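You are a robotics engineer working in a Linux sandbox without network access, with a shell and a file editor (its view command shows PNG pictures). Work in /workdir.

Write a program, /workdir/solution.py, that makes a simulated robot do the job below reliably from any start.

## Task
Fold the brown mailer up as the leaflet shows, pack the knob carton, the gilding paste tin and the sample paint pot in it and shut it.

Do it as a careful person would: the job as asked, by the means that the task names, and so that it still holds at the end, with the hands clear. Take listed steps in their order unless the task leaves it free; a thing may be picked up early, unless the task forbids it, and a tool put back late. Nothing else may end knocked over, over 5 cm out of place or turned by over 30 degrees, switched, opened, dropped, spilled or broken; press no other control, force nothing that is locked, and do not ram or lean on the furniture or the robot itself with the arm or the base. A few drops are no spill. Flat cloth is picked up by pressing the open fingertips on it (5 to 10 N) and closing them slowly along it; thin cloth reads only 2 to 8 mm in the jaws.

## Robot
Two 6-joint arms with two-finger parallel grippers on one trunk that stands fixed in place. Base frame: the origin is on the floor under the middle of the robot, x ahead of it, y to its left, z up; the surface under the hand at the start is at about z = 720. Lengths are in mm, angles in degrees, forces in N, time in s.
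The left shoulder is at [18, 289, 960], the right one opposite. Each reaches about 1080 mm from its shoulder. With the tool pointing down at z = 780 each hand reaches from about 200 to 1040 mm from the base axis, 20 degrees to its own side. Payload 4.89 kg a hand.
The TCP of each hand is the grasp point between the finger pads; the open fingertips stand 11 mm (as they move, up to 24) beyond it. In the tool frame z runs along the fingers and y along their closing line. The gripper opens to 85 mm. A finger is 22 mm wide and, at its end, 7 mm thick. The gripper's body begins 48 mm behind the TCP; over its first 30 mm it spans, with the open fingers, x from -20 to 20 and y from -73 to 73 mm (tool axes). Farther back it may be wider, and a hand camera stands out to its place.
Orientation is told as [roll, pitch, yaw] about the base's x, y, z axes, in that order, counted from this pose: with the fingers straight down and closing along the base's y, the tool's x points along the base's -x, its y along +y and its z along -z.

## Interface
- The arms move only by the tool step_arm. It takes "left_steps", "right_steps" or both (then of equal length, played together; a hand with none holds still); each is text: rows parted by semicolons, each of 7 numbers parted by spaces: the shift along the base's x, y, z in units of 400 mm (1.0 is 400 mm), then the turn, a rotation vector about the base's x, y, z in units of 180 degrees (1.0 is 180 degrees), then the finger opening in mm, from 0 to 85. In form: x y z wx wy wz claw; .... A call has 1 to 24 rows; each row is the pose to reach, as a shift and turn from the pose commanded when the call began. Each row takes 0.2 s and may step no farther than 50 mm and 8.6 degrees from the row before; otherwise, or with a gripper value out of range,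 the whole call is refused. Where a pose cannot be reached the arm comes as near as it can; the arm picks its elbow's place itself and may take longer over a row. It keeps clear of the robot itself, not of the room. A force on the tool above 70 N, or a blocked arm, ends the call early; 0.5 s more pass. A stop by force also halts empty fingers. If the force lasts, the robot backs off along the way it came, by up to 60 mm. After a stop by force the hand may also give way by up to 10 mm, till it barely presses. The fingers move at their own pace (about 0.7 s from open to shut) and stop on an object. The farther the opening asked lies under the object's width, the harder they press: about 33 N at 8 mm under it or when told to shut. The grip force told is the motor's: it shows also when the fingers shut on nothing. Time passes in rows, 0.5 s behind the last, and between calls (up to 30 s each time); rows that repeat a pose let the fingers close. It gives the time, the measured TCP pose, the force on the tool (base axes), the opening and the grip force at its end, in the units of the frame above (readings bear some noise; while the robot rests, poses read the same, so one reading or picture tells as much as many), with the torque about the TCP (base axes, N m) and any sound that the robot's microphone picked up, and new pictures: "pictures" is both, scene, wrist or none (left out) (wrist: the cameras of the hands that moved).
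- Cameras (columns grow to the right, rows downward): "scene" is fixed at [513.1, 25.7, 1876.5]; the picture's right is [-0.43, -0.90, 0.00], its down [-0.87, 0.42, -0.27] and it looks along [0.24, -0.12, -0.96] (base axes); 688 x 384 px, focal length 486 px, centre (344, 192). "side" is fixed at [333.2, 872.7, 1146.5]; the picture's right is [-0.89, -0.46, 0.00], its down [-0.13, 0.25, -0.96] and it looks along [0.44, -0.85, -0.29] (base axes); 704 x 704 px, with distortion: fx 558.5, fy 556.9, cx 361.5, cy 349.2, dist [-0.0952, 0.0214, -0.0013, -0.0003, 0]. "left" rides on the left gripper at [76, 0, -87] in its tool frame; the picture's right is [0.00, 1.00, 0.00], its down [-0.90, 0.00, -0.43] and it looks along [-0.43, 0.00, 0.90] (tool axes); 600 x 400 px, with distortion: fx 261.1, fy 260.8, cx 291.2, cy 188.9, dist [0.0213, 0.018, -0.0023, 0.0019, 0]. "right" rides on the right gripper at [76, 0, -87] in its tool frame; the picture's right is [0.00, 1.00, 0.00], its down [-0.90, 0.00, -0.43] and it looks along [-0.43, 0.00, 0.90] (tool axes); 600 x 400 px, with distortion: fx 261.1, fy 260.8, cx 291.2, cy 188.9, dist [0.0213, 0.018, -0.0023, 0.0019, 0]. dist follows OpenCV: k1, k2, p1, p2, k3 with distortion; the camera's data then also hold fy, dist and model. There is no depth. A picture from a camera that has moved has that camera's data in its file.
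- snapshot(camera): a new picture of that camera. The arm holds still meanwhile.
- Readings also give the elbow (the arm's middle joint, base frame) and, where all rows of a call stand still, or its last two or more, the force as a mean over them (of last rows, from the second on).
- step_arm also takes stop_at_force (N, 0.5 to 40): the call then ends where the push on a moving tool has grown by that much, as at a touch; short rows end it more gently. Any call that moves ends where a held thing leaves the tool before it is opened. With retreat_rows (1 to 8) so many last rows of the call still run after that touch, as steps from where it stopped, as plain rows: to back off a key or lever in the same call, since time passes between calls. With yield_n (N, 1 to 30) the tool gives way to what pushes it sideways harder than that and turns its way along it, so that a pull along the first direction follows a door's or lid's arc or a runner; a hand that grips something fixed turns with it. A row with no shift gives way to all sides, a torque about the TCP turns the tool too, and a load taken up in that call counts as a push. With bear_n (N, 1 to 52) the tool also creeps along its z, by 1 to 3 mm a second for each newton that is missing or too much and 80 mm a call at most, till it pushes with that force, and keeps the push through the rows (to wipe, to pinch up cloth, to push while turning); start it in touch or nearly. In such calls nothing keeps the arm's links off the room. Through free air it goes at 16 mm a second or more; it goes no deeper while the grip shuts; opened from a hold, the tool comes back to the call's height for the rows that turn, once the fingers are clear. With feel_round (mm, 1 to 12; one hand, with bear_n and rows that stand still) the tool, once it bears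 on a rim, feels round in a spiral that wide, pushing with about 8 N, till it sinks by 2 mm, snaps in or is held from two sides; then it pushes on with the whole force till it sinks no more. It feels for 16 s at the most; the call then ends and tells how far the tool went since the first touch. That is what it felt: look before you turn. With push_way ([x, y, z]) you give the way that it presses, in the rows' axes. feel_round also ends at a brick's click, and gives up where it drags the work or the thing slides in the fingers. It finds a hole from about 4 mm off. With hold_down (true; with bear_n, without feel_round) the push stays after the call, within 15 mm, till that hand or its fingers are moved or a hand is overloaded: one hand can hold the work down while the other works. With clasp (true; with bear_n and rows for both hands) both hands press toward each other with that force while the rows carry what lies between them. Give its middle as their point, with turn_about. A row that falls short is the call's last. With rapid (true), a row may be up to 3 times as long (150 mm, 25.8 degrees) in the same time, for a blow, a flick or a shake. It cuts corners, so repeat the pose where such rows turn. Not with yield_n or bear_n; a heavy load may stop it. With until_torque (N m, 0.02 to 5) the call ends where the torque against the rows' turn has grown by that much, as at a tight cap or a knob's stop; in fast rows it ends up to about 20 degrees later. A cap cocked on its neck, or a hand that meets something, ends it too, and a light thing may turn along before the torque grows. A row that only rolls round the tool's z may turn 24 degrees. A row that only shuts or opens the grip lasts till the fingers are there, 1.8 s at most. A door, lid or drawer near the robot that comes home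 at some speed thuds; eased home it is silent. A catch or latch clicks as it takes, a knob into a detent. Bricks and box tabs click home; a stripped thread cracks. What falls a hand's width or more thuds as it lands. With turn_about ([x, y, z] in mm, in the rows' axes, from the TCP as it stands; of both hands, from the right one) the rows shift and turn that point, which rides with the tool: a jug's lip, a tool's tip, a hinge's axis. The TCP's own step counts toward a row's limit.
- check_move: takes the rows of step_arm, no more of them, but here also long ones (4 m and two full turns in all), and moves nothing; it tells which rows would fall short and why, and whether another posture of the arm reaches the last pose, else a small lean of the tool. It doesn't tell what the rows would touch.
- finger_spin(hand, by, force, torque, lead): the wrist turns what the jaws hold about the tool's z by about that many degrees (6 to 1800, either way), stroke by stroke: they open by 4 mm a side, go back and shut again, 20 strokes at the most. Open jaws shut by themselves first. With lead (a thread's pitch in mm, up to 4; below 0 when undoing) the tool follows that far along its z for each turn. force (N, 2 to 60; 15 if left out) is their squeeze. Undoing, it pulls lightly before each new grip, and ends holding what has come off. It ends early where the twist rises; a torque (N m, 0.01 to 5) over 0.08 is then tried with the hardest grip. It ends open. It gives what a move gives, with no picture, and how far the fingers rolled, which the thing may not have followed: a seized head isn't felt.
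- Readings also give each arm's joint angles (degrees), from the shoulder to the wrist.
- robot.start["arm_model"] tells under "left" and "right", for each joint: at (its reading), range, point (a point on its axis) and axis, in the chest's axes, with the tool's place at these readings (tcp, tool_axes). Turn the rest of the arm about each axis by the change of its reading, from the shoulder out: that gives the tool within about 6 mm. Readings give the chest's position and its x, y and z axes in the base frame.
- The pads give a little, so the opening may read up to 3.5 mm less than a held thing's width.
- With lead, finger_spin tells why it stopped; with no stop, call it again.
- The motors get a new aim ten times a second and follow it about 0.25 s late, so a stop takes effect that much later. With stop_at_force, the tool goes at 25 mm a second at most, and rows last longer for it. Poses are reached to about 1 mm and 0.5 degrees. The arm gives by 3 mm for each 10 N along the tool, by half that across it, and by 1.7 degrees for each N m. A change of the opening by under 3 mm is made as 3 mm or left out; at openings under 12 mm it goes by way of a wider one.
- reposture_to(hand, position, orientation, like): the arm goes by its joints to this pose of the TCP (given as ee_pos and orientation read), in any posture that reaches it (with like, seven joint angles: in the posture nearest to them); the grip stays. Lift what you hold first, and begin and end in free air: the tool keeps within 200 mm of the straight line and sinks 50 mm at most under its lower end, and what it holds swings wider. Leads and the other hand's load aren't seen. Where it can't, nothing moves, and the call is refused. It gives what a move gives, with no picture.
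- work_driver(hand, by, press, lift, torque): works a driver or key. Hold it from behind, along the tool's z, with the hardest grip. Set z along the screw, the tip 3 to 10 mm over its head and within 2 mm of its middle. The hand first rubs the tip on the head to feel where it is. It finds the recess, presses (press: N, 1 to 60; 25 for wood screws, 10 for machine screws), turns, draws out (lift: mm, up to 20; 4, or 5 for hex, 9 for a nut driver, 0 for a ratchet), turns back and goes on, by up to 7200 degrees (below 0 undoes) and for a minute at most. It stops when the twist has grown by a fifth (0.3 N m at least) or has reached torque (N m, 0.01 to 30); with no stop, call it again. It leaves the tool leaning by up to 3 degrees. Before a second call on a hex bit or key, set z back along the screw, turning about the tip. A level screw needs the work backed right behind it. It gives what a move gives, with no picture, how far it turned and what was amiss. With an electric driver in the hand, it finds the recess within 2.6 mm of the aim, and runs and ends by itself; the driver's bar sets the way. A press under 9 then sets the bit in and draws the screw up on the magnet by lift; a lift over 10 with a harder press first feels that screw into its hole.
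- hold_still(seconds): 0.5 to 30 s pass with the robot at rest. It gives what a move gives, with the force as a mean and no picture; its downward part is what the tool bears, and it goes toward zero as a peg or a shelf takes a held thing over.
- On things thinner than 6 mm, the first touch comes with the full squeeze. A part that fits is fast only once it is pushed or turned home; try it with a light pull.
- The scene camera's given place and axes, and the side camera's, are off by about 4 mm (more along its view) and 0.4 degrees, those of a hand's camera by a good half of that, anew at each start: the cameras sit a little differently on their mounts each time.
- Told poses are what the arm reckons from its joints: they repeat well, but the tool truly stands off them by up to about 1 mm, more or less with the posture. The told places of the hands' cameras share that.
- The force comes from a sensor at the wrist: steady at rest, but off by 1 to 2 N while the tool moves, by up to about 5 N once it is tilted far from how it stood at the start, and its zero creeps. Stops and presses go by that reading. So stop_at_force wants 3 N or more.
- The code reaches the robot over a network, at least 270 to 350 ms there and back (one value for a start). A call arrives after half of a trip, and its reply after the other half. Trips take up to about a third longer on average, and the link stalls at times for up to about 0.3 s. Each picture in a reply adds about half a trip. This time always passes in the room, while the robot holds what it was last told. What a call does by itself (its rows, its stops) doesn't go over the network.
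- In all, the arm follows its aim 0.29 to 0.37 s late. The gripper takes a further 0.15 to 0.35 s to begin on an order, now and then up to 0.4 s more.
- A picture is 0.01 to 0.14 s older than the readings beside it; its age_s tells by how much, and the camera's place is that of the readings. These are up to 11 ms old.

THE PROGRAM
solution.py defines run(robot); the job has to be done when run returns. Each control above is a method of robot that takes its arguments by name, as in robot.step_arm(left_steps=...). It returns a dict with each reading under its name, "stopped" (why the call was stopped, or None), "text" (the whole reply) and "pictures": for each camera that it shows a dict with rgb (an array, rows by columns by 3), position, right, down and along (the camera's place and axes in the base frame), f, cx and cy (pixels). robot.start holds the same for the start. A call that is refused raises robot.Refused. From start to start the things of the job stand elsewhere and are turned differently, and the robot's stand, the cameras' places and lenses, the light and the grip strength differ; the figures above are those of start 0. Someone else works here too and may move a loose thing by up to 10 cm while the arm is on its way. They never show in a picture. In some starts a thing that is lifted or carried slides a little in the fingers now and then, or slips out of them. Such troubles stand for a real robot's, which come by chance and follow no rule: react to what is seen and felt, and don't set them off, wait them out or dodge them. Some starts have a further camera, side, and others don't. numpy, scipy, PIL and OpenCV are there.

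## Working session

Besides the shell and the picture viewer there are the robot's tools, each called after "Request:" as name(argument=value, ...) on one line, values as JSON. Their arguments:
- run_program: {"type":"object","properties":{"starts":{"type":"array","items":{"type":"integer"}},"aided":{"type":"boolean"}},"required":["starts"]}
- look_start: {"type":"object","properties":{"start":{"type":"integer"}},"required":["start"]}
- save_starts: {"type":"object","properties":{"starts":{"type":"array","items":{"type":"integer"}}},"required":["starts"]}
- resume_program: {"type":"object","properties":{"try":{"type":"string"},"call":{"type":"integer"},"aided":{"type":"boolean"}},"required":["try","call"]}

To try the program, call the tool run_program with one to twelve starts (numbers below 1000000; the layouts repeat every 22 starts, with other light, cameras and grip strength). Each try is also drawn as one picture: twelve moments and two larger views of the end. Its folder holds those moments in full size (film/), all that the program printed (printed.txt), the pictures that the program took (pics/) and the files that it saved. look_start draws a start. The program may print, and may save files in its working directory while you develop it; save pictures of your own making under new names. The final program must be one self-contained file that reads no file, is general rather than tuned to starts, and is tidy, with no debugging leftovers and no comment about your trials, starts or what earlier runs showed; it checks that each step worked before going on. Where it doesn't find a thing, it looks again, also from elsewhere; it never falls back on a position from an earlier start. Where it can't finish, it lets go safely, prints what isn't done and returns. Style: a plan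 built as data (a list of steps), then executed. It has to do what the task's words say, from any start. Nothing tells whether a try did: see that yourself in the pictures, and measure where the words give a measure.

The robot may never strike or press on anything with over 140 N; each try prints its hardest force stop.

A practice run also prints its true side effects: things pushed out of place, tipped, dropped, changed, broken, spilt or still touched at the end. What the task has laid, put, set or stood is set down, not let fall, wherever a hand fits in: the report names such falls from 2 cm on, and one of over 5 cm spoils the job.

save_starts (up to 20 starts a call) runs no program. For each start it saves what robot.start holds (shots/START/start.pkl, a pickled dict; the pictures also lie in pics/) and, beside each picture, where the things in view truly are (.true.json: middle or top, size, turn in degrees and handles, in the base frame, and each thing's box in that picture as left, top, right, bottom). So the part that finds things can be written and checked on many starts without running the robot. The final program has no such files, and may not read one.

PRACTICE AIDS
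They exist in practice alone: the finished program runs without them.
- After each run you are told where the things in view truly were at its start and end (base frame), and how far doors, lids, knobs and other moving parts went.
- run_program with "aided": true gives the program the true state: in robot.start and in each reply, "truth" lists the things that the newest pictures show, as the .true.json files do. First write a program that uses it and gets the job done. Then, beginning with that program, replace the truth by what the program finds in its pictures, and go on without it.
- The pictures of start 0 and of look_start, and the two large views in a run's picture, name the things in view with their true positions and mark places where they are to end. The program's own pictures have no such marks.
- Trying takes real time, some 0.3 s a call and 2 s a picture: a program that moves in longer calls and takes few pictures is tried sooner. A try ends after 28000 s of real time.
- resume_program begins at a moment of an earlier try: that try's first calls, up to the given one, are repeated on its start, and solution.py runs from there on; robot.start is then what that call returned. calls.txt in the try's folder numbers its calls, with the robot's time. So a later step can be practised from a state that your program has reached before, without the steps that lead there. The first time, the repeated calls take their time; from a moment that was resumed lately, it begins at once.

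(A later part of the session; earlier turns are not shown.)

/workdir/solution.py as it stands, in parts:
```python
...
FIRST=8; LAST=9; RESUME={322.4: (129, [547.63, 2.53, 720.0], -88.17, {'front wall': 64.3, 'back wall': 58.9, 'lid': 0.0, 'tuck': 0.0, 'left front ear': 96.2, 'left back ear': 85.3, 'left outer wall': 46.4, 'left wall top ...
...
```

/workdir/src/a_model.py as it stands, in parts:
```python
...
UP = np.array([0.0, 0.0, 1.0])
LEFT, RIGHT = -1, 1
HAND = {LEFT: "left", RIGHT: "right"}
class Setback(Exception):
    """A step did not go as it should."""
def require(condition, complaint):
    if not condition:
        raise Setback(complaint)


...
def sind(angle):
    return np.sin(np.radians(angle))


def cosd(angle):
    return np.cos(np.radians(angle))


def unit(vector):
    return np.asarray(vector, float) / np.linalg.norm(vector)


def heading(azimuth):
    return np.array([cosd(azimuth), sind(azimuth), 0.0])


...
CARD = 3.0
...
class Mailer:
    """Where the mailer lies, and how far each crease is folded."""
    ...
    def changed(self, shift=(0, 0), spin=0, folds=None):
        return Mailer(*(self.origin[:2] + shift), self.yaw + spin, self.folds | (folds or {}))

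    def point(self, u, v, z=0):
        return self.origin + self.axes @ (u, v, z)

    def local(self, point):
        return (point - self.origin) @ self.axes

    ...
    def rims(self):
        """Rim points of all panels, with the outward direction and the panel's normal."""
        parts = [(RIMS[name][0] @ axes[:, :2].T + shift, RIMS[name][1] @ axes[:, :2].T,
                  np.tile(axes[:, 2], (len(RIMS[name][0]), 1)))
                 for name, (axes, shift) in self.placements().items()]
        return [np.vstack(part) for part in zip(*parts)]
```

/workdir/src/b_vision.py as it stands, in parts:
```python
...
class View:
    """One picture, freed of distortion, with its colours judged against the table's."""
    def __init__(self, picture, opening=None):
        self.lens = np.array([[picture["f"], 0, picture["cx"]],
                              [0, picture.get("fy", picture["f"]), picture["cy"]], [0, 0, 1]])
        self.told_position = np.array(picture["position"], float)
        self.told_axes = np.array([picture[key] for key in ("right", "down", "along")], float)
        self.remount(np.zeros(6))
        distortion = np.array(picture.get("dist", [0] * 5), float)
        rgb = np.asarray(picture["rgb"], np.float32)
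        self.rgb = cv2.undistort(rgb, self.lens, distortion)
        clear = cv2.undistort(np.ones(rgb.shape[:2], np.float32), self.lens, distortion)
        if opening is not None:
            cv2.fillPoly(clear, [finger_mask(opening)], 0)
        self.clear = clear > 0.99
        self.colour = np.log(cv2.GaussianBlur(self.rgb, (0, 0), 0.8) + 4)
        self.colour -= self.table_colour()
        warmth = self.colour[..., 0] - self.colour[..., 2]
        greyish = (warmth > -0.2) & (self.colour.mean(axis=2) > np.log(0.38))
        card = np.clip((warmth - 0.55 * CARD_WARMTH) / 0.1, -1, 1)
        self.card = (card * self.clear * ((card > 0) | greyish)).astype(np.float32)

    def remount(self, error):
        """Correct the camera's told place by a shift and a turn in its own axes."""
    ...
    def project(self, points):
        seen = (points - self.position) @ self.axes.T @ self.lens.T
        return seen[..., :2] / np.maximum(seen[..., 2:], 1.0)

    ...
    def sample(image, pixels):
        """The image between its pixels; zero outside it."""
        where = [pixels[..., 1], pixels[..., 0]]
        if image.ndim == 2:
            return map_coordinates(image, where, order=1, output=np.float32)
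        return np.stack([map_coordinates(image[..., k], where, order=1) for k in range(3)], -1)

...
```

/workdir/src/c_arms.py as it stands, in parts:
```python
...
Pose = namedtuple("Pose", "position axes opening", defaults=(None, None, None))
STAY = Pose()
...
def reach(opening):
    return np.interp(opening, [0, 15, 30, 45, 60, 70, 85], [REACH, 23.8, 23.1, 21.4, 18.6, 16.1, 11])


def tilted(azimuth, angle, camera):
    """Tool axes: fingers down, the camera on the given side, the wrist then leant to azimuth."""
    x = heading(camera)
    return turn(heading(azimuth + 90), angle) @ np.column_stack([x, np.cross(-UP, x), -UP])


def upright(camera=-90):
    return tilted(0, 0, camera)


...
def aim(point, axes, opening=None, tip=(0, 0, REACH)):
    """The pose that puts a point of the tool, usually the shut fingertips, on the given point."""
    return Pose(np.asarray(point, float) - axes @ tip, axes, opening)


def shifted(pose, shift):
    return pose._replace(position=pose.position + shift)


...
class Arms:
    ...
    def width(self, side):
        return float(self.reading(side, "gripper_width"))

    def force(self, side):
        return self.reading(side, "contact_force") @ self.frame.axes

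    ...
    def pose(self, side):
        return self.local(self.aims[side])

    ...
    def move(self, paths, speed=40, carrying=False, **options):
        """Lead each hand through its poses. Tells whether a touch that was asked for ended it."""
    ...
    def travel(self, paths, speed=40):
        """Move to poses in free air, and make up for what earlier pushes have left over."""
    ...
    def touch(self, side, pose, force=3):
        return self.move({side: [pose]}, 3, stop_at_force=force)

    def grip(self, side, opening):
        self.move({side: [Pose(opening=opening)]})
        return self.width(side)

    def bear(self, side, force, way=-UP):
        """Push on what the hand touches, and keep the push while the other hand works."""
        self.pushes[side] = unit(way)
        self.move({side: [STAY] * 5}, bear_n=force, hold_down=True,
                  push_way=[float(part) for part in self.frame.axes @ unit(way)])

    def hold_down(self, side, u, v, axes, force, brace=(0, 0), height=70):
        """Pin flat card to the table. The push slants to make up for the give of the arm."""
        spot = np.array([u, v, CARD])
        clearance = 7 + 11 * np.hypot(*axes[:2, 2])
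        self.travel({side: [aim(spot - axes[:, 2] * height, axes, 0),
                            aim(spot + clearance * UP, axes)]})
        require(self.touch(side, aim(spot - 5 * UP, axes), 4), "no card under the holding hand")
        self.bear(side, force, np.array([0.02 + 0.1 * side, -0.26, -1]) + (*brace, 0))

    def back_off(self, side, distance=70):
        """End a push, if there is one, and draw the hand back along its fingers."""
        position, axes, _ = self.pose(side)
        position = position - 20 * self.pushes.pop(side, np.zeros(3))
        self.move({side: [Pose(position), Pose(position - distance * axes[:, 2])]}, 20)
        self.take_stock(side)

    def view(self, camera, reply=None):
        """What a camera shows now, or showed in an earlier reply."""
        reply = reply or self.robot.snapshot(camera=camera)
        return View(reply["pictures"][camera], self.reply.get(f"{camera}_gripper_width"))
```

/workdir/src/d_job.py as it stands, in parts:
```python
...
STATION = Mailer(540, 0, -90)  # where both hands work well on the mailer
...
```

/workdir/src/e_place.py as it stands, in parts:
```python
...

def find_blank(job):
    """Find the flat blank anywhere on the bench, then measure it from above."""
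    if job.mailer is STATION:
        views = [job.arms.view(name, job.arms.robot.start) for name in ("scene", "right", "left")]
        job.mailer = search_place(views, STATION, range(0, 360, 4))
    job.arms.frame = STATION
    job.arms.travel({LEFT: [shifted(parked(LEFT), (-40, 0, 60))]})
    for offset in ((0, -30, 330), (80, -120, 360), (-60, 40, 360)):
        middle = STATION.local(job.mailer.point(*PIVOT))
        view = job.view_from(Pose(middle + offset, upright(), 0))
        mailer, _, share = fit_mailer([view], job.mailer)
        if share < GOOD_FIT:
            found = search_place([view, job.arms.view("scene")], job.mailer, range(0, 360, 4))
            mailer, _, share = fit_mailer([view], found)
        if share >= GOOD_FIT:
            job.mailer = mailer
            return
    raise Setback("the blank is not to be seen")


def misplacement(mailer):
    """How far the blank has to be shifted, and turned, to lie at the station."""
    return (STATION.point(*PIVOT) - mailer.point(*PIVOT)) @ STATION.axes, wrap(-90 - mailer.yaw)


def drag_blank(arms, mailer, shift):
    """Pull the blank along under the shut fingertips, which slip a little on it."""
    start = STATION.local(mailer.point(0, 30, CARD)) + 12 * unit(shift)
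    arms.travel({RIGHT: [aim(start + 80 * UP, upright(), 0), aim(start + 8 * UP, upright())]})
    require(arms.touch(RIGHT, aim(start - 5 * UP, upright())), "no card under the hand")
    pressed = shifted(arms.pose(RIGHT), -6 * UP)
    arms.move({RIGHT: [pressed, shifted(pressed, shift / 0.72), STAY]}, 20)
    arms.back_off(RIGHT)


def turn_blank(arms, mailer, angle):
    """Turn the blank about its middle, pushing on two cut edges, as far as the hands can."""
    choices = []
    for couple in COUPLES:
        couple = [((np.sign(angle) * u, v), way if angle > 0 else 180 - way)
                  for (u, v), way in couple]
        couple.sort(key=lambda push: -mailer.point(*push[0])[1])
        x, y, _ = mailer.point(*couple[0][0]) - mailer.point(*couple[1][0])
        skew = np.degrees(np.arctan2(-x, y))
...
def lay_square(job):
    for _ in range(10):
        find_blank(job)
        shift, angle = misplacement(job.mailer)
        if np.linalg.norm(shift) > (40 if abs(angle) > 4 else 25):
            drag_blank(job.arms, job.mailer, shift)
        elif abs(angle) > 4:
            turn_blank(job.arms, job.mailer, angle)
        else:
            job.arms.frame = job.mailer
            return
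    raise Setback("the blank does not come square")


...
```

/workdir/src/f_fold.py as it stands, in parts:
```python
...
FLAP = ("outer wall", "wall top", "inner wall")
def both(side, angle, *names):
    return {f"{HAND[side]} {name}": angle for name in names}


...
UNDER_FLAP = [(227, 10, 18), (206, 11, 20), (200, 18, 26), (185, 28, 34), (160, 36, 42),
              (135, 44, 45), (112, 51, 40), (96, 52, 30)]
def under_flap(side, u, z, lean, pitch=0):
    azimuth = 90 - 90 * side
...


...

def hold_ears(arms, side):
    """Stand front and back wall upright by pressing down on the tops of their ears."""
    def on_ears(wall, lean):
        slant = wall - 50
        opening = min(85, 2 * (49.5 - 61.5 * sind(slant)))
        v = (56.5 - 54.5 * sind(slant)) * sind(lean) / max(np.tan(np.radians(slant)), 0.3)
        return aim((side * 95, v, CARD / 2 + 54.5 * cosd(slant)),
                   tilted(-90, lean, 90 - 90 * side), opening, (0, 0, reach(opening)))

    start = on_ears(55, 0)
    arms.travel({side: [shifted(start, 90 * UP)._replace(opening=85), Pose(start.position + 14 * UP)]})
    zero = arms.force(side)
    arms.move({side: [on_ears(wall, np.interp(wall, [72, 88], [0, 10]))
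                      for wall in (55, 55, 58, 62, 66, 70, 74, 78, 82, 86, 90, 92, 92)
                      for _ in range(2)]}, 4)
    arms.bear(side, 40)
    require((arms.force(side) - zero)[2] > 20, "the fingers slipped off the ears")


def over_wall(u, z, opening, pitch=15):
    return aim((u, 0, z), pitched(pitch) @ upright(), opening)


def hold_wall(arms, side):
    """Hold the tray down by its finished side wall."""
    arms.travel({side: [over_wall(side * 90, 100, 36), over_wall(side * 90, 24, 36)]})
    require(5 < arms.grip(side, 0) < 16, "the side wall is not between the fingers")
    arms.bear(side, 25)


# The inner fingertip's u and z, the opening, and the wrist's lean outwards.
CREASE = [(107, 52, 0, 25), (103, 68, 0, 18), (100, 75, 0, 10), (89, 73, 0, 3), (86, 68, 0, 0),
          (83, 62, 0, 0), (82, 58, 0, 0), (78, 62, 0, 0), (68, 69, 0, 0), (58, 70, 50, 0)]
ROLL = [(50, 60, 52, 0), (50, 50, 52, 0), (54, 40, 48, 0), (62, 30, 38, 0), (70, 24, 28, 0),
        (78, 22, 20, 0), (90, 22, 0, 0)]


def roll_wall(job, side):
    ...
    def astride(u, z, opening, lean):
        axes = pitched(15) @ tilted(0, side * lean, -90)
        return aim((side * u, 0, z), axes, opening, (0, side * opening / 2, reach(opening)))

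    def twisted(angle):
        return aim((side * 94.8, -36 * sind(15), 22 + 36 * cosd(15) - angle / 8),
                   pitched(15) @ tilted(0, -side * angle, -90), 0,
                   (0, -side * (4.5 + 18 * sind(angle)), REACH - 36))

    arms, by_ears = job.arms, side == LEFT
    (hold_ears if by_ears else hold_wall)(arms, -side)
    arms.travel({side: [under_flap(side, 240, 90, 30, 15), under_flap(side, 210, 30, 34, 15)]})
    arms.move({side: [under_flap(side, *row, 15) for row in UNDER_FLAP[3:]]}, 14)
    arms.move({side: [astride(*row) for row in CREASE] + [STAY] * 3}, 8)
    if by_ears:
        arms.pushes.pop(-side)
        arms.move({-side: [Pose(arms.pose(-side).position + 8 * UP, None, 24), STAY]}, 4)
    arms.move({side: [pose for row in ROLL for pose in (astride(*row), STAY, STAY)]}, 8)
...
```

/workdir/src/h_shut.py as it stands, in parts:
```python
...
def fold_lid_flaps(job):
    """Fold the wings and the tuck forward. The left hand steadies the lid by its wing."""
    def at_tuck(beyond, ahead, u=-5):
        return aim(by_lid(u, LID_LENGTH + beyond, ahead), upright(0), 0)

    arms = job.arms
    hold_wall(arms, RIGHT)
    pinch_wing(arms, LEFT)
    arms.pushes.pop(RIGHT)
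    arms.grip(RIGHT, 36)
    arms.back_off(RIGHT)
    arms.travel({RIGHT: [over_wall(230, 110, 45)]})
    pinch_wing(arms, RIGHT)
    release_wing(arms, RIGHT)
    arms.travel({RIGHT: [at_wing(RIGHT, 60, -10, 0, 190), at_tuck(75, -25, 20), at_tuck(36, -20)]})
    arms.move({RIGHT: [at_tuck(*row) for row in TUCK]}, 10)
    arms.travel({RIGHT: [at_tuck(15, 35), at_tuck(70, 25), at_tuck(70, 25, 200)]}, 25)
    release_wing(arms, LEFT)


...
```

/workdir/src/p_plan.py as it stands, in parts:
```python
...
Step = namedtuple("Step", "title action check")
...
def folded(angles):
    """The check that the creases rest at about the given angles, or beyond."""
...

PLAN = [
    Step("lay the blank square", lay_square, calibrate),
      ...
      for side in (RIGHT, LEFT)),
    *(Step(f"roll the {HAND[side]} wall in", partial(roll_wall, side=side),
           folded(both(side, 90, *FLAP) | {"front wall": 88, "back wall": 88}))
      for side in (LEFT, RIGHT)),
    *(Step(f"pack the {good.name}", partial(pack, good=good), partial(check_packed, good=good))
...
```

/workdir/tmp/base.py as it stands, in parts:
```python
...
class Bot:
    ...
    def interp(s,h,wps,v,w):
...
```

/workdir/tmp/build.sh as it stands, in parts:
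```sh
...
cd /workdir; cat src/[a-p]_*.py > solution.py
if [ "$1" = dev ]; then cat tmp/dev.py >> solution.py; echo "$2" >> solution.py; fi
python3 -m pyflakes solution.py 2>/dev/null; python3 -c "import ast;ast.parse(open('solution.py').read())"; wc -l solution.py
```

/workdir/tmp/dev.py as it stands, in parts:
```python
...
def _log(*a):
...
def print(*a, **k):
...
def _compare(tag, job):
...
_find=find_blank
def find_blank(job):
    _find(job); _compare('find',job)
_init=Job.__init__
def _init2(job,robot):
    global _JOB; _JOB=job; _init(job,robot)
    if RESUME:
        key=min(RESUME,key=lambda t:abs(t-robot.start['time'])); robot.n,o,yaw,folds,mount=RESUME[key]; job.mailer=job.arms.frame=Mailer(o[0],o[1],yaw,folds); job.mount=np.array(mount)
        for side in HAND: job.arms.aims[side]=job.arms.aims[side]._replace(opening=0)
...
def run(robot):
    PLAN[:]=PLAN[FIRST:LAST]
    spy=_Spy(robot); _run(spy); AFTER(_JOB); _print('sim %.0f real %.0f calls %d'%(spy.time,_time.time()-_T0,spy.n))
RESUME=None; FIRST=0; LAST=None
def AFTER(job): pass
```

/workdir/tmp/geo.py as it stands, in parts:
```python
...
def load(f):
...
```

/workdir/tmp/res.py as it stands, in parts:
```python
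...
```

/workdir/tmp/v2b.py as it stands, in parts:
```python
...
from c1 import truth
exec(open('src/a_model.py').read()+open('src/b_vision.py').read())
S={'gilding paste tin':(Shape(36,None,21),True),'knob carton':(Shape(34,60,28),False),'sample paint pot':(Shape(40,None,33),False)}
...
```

View /workdir/tmp/m.png

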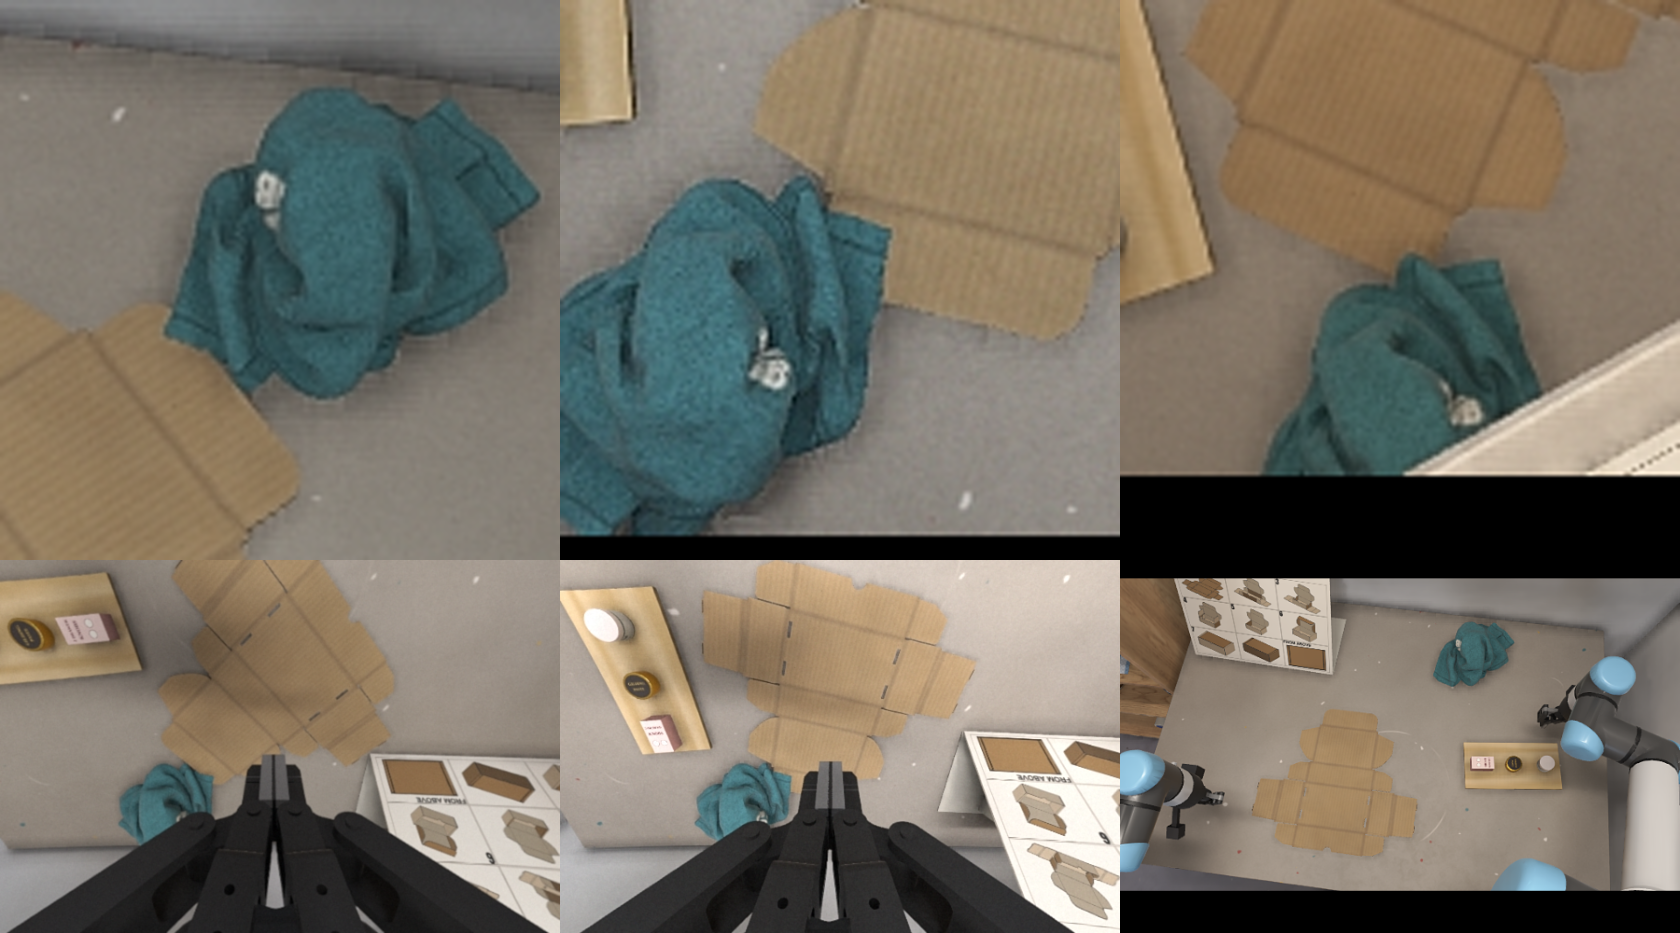

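View /workdir/runs/054_start5/film.png

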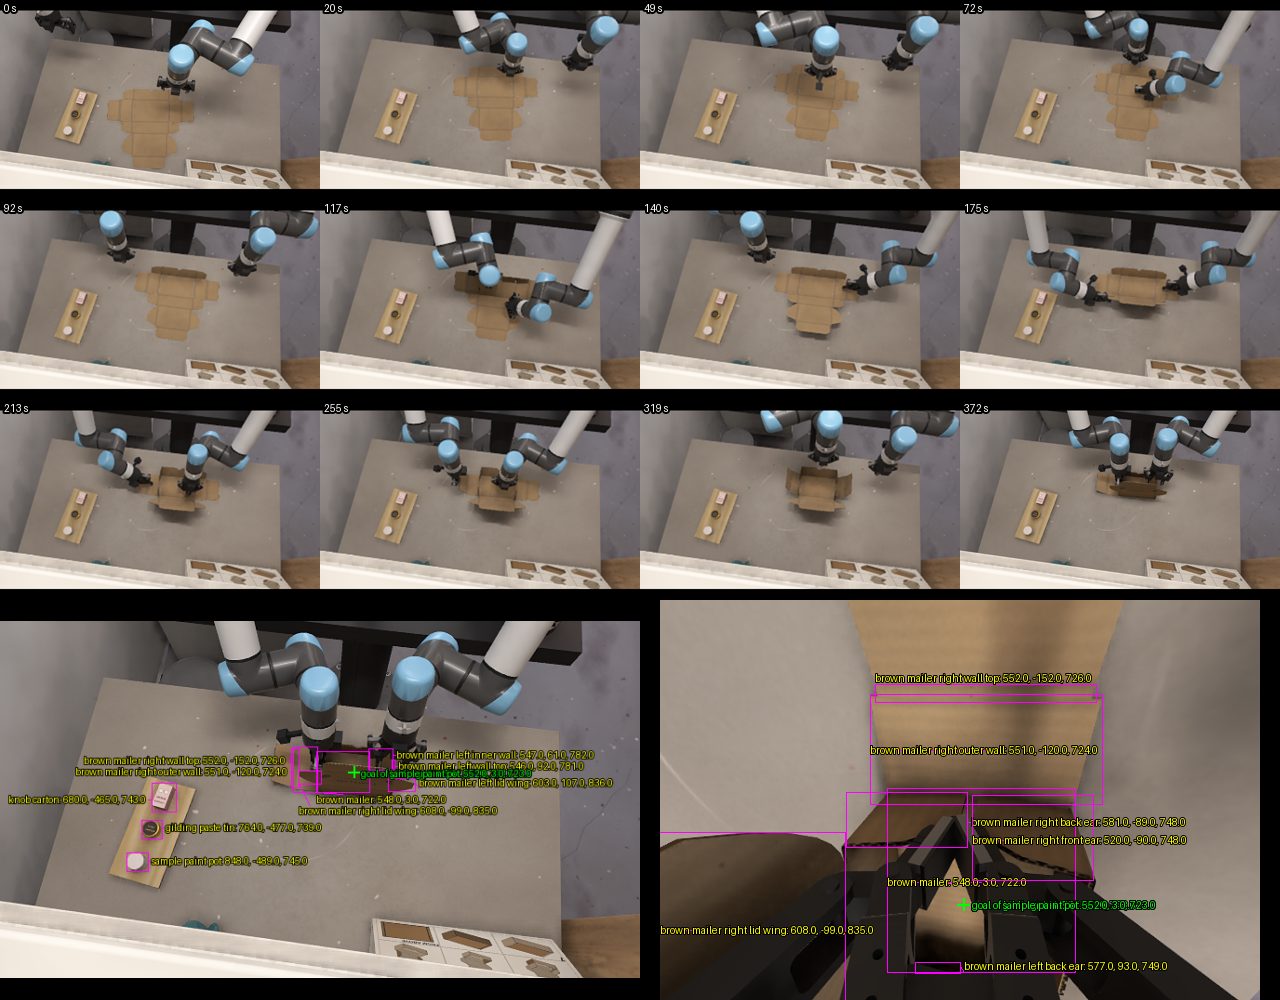

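```bash
cd /workdir && python3 - <<'E'
p='src/f_fold.py'; s=open(p).read()
a=s.index('def hold_ears'); b=s.index('def over_wall')
s=s[:a]+'''def hold_ears(arms, side):
    """Stand front and back wall upright by pressing down on the tops of their ears.

    Gives the pose in which the fingers just rest there.
    """
    def on_ears(wall, lean):
        slant = wall - 50
        opening = min(85, 2 * (49.5 - 61.5 * sind(slant)))
        v = (56.5 - 54.5 * sind(slant)) * sind(lean) / max(np.tan(np.radians(slant)), 0.3)
        return aim((side * 95, v, CARD / 2 + 54.5 * cosd(slant)),
                   tilted(-90, lean, 90 - 90 * side), opening, (0, 0, reach(opening)))

    start = on_ears(55, 0)
    arms.travel({side: [shifted(start, 90 * UP)._replace(opening=85), Pose(start.position + 14 * UP)]})
    zero = arms.force(side)
    path = [on_ears(wall, np.interp(wall, [72, 88], [0, 10]))
            for wall in (55, 55, 58, 62, 66, 70, 74, 78, 82, 86, 90, 92, 92) for _ in range(2)]
    arms.move({side: [*path, shifted(path[-1], -14 * UP), STAY]}, 4)
    require((arms.force(side) - zero)[2] > 18, "the fingers slipped off the ears")
    return path[-1]


'''+s[b:]
a=s.index('    arms, by_ears = job.arms')
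s=s[:a]+'''    def press_ears(depth):
        if side == LEFT:
            arms.move({RIGHT: [shifted(on_ears, -depth * UP), STAY]}, 4)

    arms, clicks = job.arms, job.arms.clicks
    on_ears = (hold_ears if side == LEFT else hold_wall)(arms, -side)
    push = [under_flap(side, *row, 15) for row in UNDER_FLAP]
    arms.travel({side: [under_flap(side, 240, 90, 18, 15), push[0]]})
    arms.move({side: push}, 14)
    arms.move({side: [astride(*row) for row in CREASE] + [STAY] * 3}, 8)
    press_ears(-2)
    arms.move({side: [pose for row in ROLL for pose in (astride(*row), STAY, STAY)]}, 8)
    require(arms.width(side) < 16, "the inner wall has not come down")
    press_ears(4)
    arms.move({side: [pose for angle in (4, 8, 12) for pose in (twisted(angle), STAY, STAY)]}, 8)
    arms.grip(side, 40)
    arms.travel({side: [over_wall(side * 90, 85, 40, 12), over_wall(side * 90, 75, 0, 12),
                        STAY, STAY, over_wall(side * 90, 70, 0, 12)]})
    arms.move({side: [over_wall(side * 90, 50, 0, 12), STAY]}, 4)
    arms.back_off(side, 50)
    press_ears(-10)
    if side == RIGHT:
        release_wall(arms, LEFT)
    arms.back_off(-side)
    require(arms.clicks > clicks, "the tabs have not clicked in")
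    job.mailer = job.mailer.changed(folds=both(side, 90, *FLAP, "front ear", "back ear"))
'''
s=s.replace('''    arms.bear(side, 25)


# The inner''','''    arms.bear(side, 25)


def release_wall(arms, side):
    arms.pushes.pop(side)
    arms.grip(side, 36)


# The inner''')
open(p,'w').write(s)

p='src/h_shut.py'; s=open(p).read()
s=s.replace('''    arms.pushes.pop(RIGHT)
    arms.grip(RIGHT, 36)
''','''    release_wall(arms, RIGHT)
''')
open(p,'w').write(s)

p='src/p_plan.py'; s=open(p).read()
s=s.replace('''    *(Step(f"roll the {HAND[side]} wall in", partial(roll_wall, side=side),
           folded(both(side, 90, *FLAP) | {"front wall": 88, "back wall": 88}))
''','''    *(Step(f"roll the {HAND[side]} wall in", partial(roll_wall, side=side),
           partial(check_rolled, side=side))
''')
s=s.replace('''PLAN = [''','''def check_rolled(job, side):
    """Locked tabs are heard rather than seen; but only they keep the walls upright."""
    locked = job.mailer.folds[f"{HAND[side]} inner wall"] > 80
    folded(both(side, 90, "outer wall") | {"front wall": 90, "back wall": 90})(job)
    require(locked, "the wall is not locked")


PLAN = [''')
open(p,'w').write(s)

p='src/b_vision.py'; s=open(p).read()
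s=s.replace('''        self.card = (card * self.clear * ((card > 0) | greyish)).astype(np.float32)
''','''        self.card = (card * self.clear * ((card > 0) | greyish)).astype(np.float32)
        self.cloth = (self.clear & (warmth < -0.35)).astype(np.float32)
''')
open(p,'w').write(s)

p='src/e_place.py'; s=open(p).read()
s=s.replace('''            job.mailer = mailer
            return
    raise Setback("the blank is not to be seen")
''','''            job.mailer = mailer
            return view
    raise Setback("the blank is not to be seen")


def cloth_on(mailer, view):
    """If a cloth lies over the blank's edge, a spot on it that is clear of the blank."""
    points, outward, _ = mailer.rims()
    covered = view.sample(view.cloth, view.project(points + 3 * outward)) > 0.5
    if covered.sum() < 2:
        return None
    middle = points[covered].mean(axis=0)
    spots = np.array([middle + radius * heading(azimuth)
                      for radius in (30, 40, 50) for azimuth in range(0, 360, 15)])
    spots = spots[[np.linalg.norm(points - spot, axis=1).min() > 25 for spot in spots]]
    depth = cv2.GaussianBlur(view.cloth, (0, 0), 8)
    return spots[np.argmax(view.sample(depth, view.project(spots + 10 * UP)))]
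''')
a=s.index('def drag_blank'); b=s.index('def turn_blank')
s=s[:a]+'''def drag_blank(arms, mailer, shift, cloth):
    """Pull the blank along under the shut fingertips, which slip a little on it.

    A cloth that lies on it is pinned meanwhile, so that it stays where it is.
    """
    side = RIGHT if cloth is None else LEFT
    if cloth is not None:
        arms.hold_down(RIGHT, *STATION.local(cloth)[:2], tilted(-60, 25, -90), 15, height=150)
    start = STATION.local(mailer.point(0, 30, CARD)) + 12 * unit(shift)
    arms.travel({side: [aim(start + 80 * UP, upright(), 0), aim(start + 8 * UP, upright())]})
    require(arms.touch(side, aim(start - 5 * UP, upright())), "no card under the hand")
    pressed = shifted(arms.pose(side), -6 * UP)
    arms.move({side: [pressed, shifted(pressed, shift / 0.72), STAY]}, 20)
    arms.back_off(side)
    if cloth is not None:
        arms.back_off(RIGHT, 150)


'''+s[b:]
s=s.replace('''        find_blank(job)
        shift''','''        view = find_blank(job)
        shift''').replace("drag_blank(job.arms, job.mailer, shift)","drag_blank(job.arms, job.mailer, shift, cloth_on(job.mailer, view))")
open(p,'w').write(s)
p='tmp/dev.py'; s=open(p).read()
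s=s.replace("    _find(job); _compare('find',job)","    v=_find(job); _compare('find',job); _log('   CLOTH',cloth_on(job.mailer,v)); return v")
open(p,'w').write(s)
E
cat > tmp/cl.py <<'E'
import sys,glob,json,pickle,numpy as np,cv2
G={}; exec(''.join(open(f).read() for f in sorted(glob.glob('/workdir/src/[a-p]_*.py'))),G); globals().update(G)
out=[]
for d in sorted(glob.glob('runs/05[0-3]_start*')):
    f=d+'/pics/004_right'
    try: P=json.load(open(f+'.json'))
    except: continue
    P['rgb']=cv2.imread(f+'.png')[...,::-1]
    v=View(P,0); o,yaw,folds,_=pickle.load(open(d+'/state_003.pkl','rb')); m=Mailer(o[0],o[1],yaw)
    c=cloth_on(m,v); print(d,c if c is None else (np.round(c),np.round(m.local(c))))
    if c is not None:
        im=np.ascontiguousarray(v.rgb[...,::-1]).astype(np.uint8); cv2.circle(im,tuple(int(x) for x in v.project(c+10*UP)),4,(0,0,255),-1); out.append(im)
cv2.imwrite('tmp/m.png',np.hstack(out))
E
python3 tmp/cl.py
```

```text
runs/051_start1 (array([1008., -289.,  722.]), array([-26., 319.,   1.]))
runs/051_start11 None
runs/051_start17 None
runs/051_start20 None
runs/052_start0 None
runs/052_start14 None
runs/052_start3 None
runs/052_start7 None
runs/053_start12 (array([ 908., -319.,  722.]), array([121., 273.,   2.]))
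runs/053_start3 None
runs/053_start5 None
```

View /workdir/tmp/m.png

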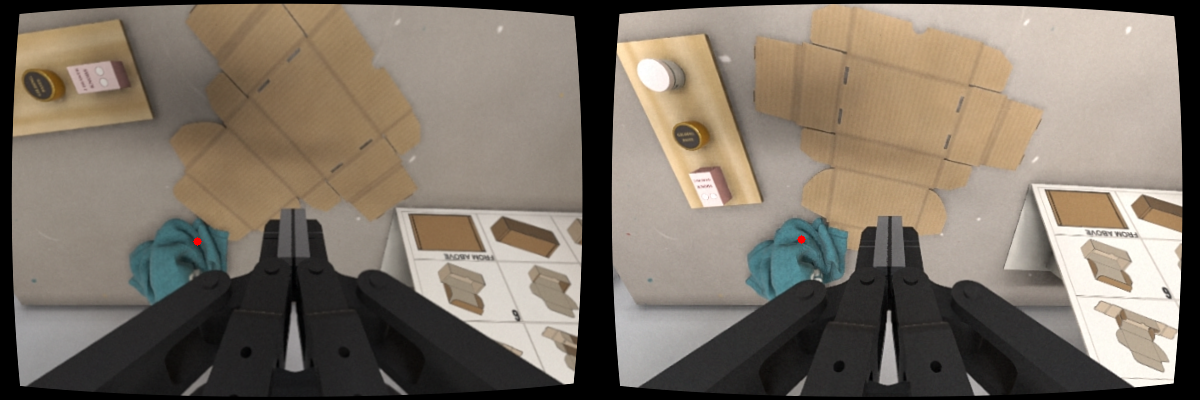

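```bash
cd /workdir && python3 - <<'E'
p='src/c_arms.py'; s=open(p).read()
s=s.replace('''    def hold_down(self, side, u, v, axes, force, brace=(0, 0), height=70):
        """Pin flat card to the table. The push slants to make up for the give of the arm."""
        spot = np.array([u, v, CARD])
''','''    def hold_down(self, side, u, v, axes, force, brace=(0, 0), height=70, thickness=CARD):
        """Pin something to the table. The push slants to make up for the give of the arm."""
        spot = np.array([u, v, thickness])
''').replace('''aim(spot - 5 * UP, axes), 4), "no card under the holding hand")''','''aim((u, v, -3), axes), 4), "nothing under the holding hand")''')
open(p,'w').write(s)
p='src/e_place.py'; s=open(p).read()
s=s.replace("tilted(-60, 25, -90), 15, height=150)","tilted(-60, 25, -90), 15, thickness=45)")
open(p,'w').write(s)
p='tmp/dev.py'; s=open(p).read()
s=s.replace("    if RESUME:\n","    if RESUME and robot.start['time']>1:\n")
s=s.replace("    PLAN[:]=PLAN[FIRST:LAST]\n","    PLAN[:]=PLAN[FIRST:LAST] if robot.start['time']>1 or not RESUME else PLAN[:LAST0]\n")
s=s.replace("RESUME=None; FIRST=0; LAST=None","RESUME=None; FIRST=0; LAST=None; LAST0=None")
open(p,'w').write(s)
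E
python3 tmp/res.py 8 None 053_start5 LAST0=3; python3 tmp/dry3.py 8 | grep -v "low': 71" | cut -c1-200 | tail -30
```

```text
1348 solution.py
053_start5 call 129 t 322.4 state_129.pkl
roll the left wall in t=5 n=2
roll the right wall in t=66 n=23
pack the knob carton t=114 n=42
pack the gilding paste tin t=149 n=56
pack the sample paint pot t=184 n=70
fold the lid's wings and tuck t=217 n=84
   travel 98 {(1, 'rlw'): (-2, [144, 58, 161], [8, 4, 21])}
shut the lid t=275 n=104
314.3 117
```

Request:
resume_program(try="053_start5", call=129, aided=true)

```text
start 5: the program ran to its end; ended at 675 s after 129 calls; force stops 0; side effects: none; picture: runs/055_start5/film.png
truly, at the start (base frame, mm): brown mailer middle [692.0, -116.0, 721.0], turned -83.0 degrees; knob carton middle [680.0, -465.0, 743.0], turned -98.0 degrees; brown mailer inside top [696.0, -116.0, 723.0], turned -83.0 degrees; gilding paste tin middle [764.0, -477.0, 739.0], turned -98.0 degrees; sample paint pot middle [848.0, -489.0, 745.0], turned -98.0 degrees; brown mailer left outer wall middle [678.0, 6.0, 721.0], turned to -0.0 degrees (shut 90.0, open 0.0); brown mailer left front ear middle [595.0, -12.0, 721.0], turned to -0.0 degrees (shut 90.0, open 0.0); brown mailer left wall top middle [674.0, 38.0, 721.0], turned to 0.0 degrees (shut 90.0, open 0.0); brown mailer left inner wall middle [671.0, 69.0, 721.0], turned to 0.0 degrees (shut 90.0, open 0.0); brown mailer left back ear middle [762.0, 7.0, 721.0], turned to 0.0 degrees (shut 90.0, open 0.0); brown mailer front wall middle [607.0, -126.0, 721.0], turned to 0.0 degrees (shut 90.0, open 0.0); brown mailer back wall middle [777.0, -106.0, 721.0], turned to -0.0 degrees (shut 90.0, open 0.0);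 brown mailer left lid wing middle [849.0, 6.0, 721.0], turned to 0.0 degrees (shut 90.0, open 0.0); brown mailer right front ear middle [621.0, -240.0, 721.0], turned to -0.0 degrees (shut 90.0, open 0.0); brown mailer lid middle [860.0, -97.0, 721.0], turned to -0.0 degrees (shut 90.0, open 0.0); brown mailer right outer wall middle [706.0, -238.0, 721.0], turned to -0.0 degrees (shut 90.0, open 0.0)
truly, at the end (base frame, mm): brown mailer middle [551.0, -2.0, 721.0], turned -88.0 degrees; knob carton middle [542.0, 29.0, 737.0], turned -87.0 degrees; brown mailer inside top [555.0, -2.0, 723.0], turned -88.0 degrees; gilding paste tin middle [576.0, -28.0, 733.0], turned -88.0 degrees; sample paint pot middle [530.0, -35.0, 740.0], turned -98.0 degrees; brown mailer left wall top middle [548.0, 88.0, 779.0], turned to 91.8 degrees (shut 90.0, open 0.0); brown mailer right wall top middle [554.0, -93.0, 779.0], turned to 92.2 degrees (shut 90.0, open 0.0); brown mailer left outer wall middle [548.0, 91.0, 751.0], turned to 89.5 degrees (shut 90.0, open 0.0); brown mailer left front ear middle [516.0, 86.0, 749.0], turned to 89.5 degrees (shut 90.0, open 0.0); brown mailer right front ear middle [522.0, -94.0, 749.0], turned to 89.5 degrees (shut 90.0, open 0.0); brown mailer right outer wall middle [554.0, -96.0, 751.0], turned to 89.5 degrees (shut 90.0, open 0.0); brown mailer left inner wall middle [548.0, 84.0, 751.0], turned to 87.5 degrees (shut 90.0, open 0.0); brown mailer right inner wall middle [554.0, -89.0, 751.0], turned to 87.1 degrees (shut 90.0, open 0.0); brown mailer left lid wing middle [549.0, 75.0, 756.0], turned to 103.2 degrees (shut 90.0, open 0.0); brown mailer left back ear middle [579.0, 89.0, 749.0], turned to 89.5 degrees (shut 90.0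, open 0.0); brown mailer right lid wing middle [554.0, -80.0, 756.0], turned to 101.9 degrees (shut 90.0, open 0.0)
truly, parts that move: brown mailer left outer wall turns from 90 (shut) to 0 (open) degrees: -0 at the start, -0.1 to 98.4 on the way, 89.5 at the end; brown mailer left front ear turns from 90 (shut) to 0 (open) degrees: -0 at the start, -0 to 165.8 on the way, 89.5 at the end; brown mailer left wall top turns from 90 (shut) to 0 (open) degrees: 0 at the start, -0.2 to 93.1 on the way, 91.8 at the end; brown mailer left inner wall turns from 90 (shut) to 0 (open) degrees: 0 at the start, 0 to 109.9 on the way, 87.5 at the end; brown mailer left back ear turns from 90 (shut) to 0 (open) degrees: 0 at the start, -1.4 to 161.3 on the way, 89.5 at the end; brown mailer front wall turns from 90 (shut) to 0 (open) degrees: 0 at the start, 0 to 132.5 on the way, 89.3 at the end; brown mailer back wall turns from 90 (shut) to 0 (open) degrees: -0 at the start, -0 to 92.4 on the way, 90.9 at the end; brown mailer left lid wing turns from 90 (shut) to 0 (open) degrees: 0 at the start, -5 to 172 on the way, 103.2 at the end
roll the left wall in
roll the right wall in
pack the knob carton
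pack the gilding paste tin
pack the sample paint pot
fold the lid's wings and tuck
shut the lid
The mailer is folded, packed and shut.
sim 675 real 1607 calls 258
```

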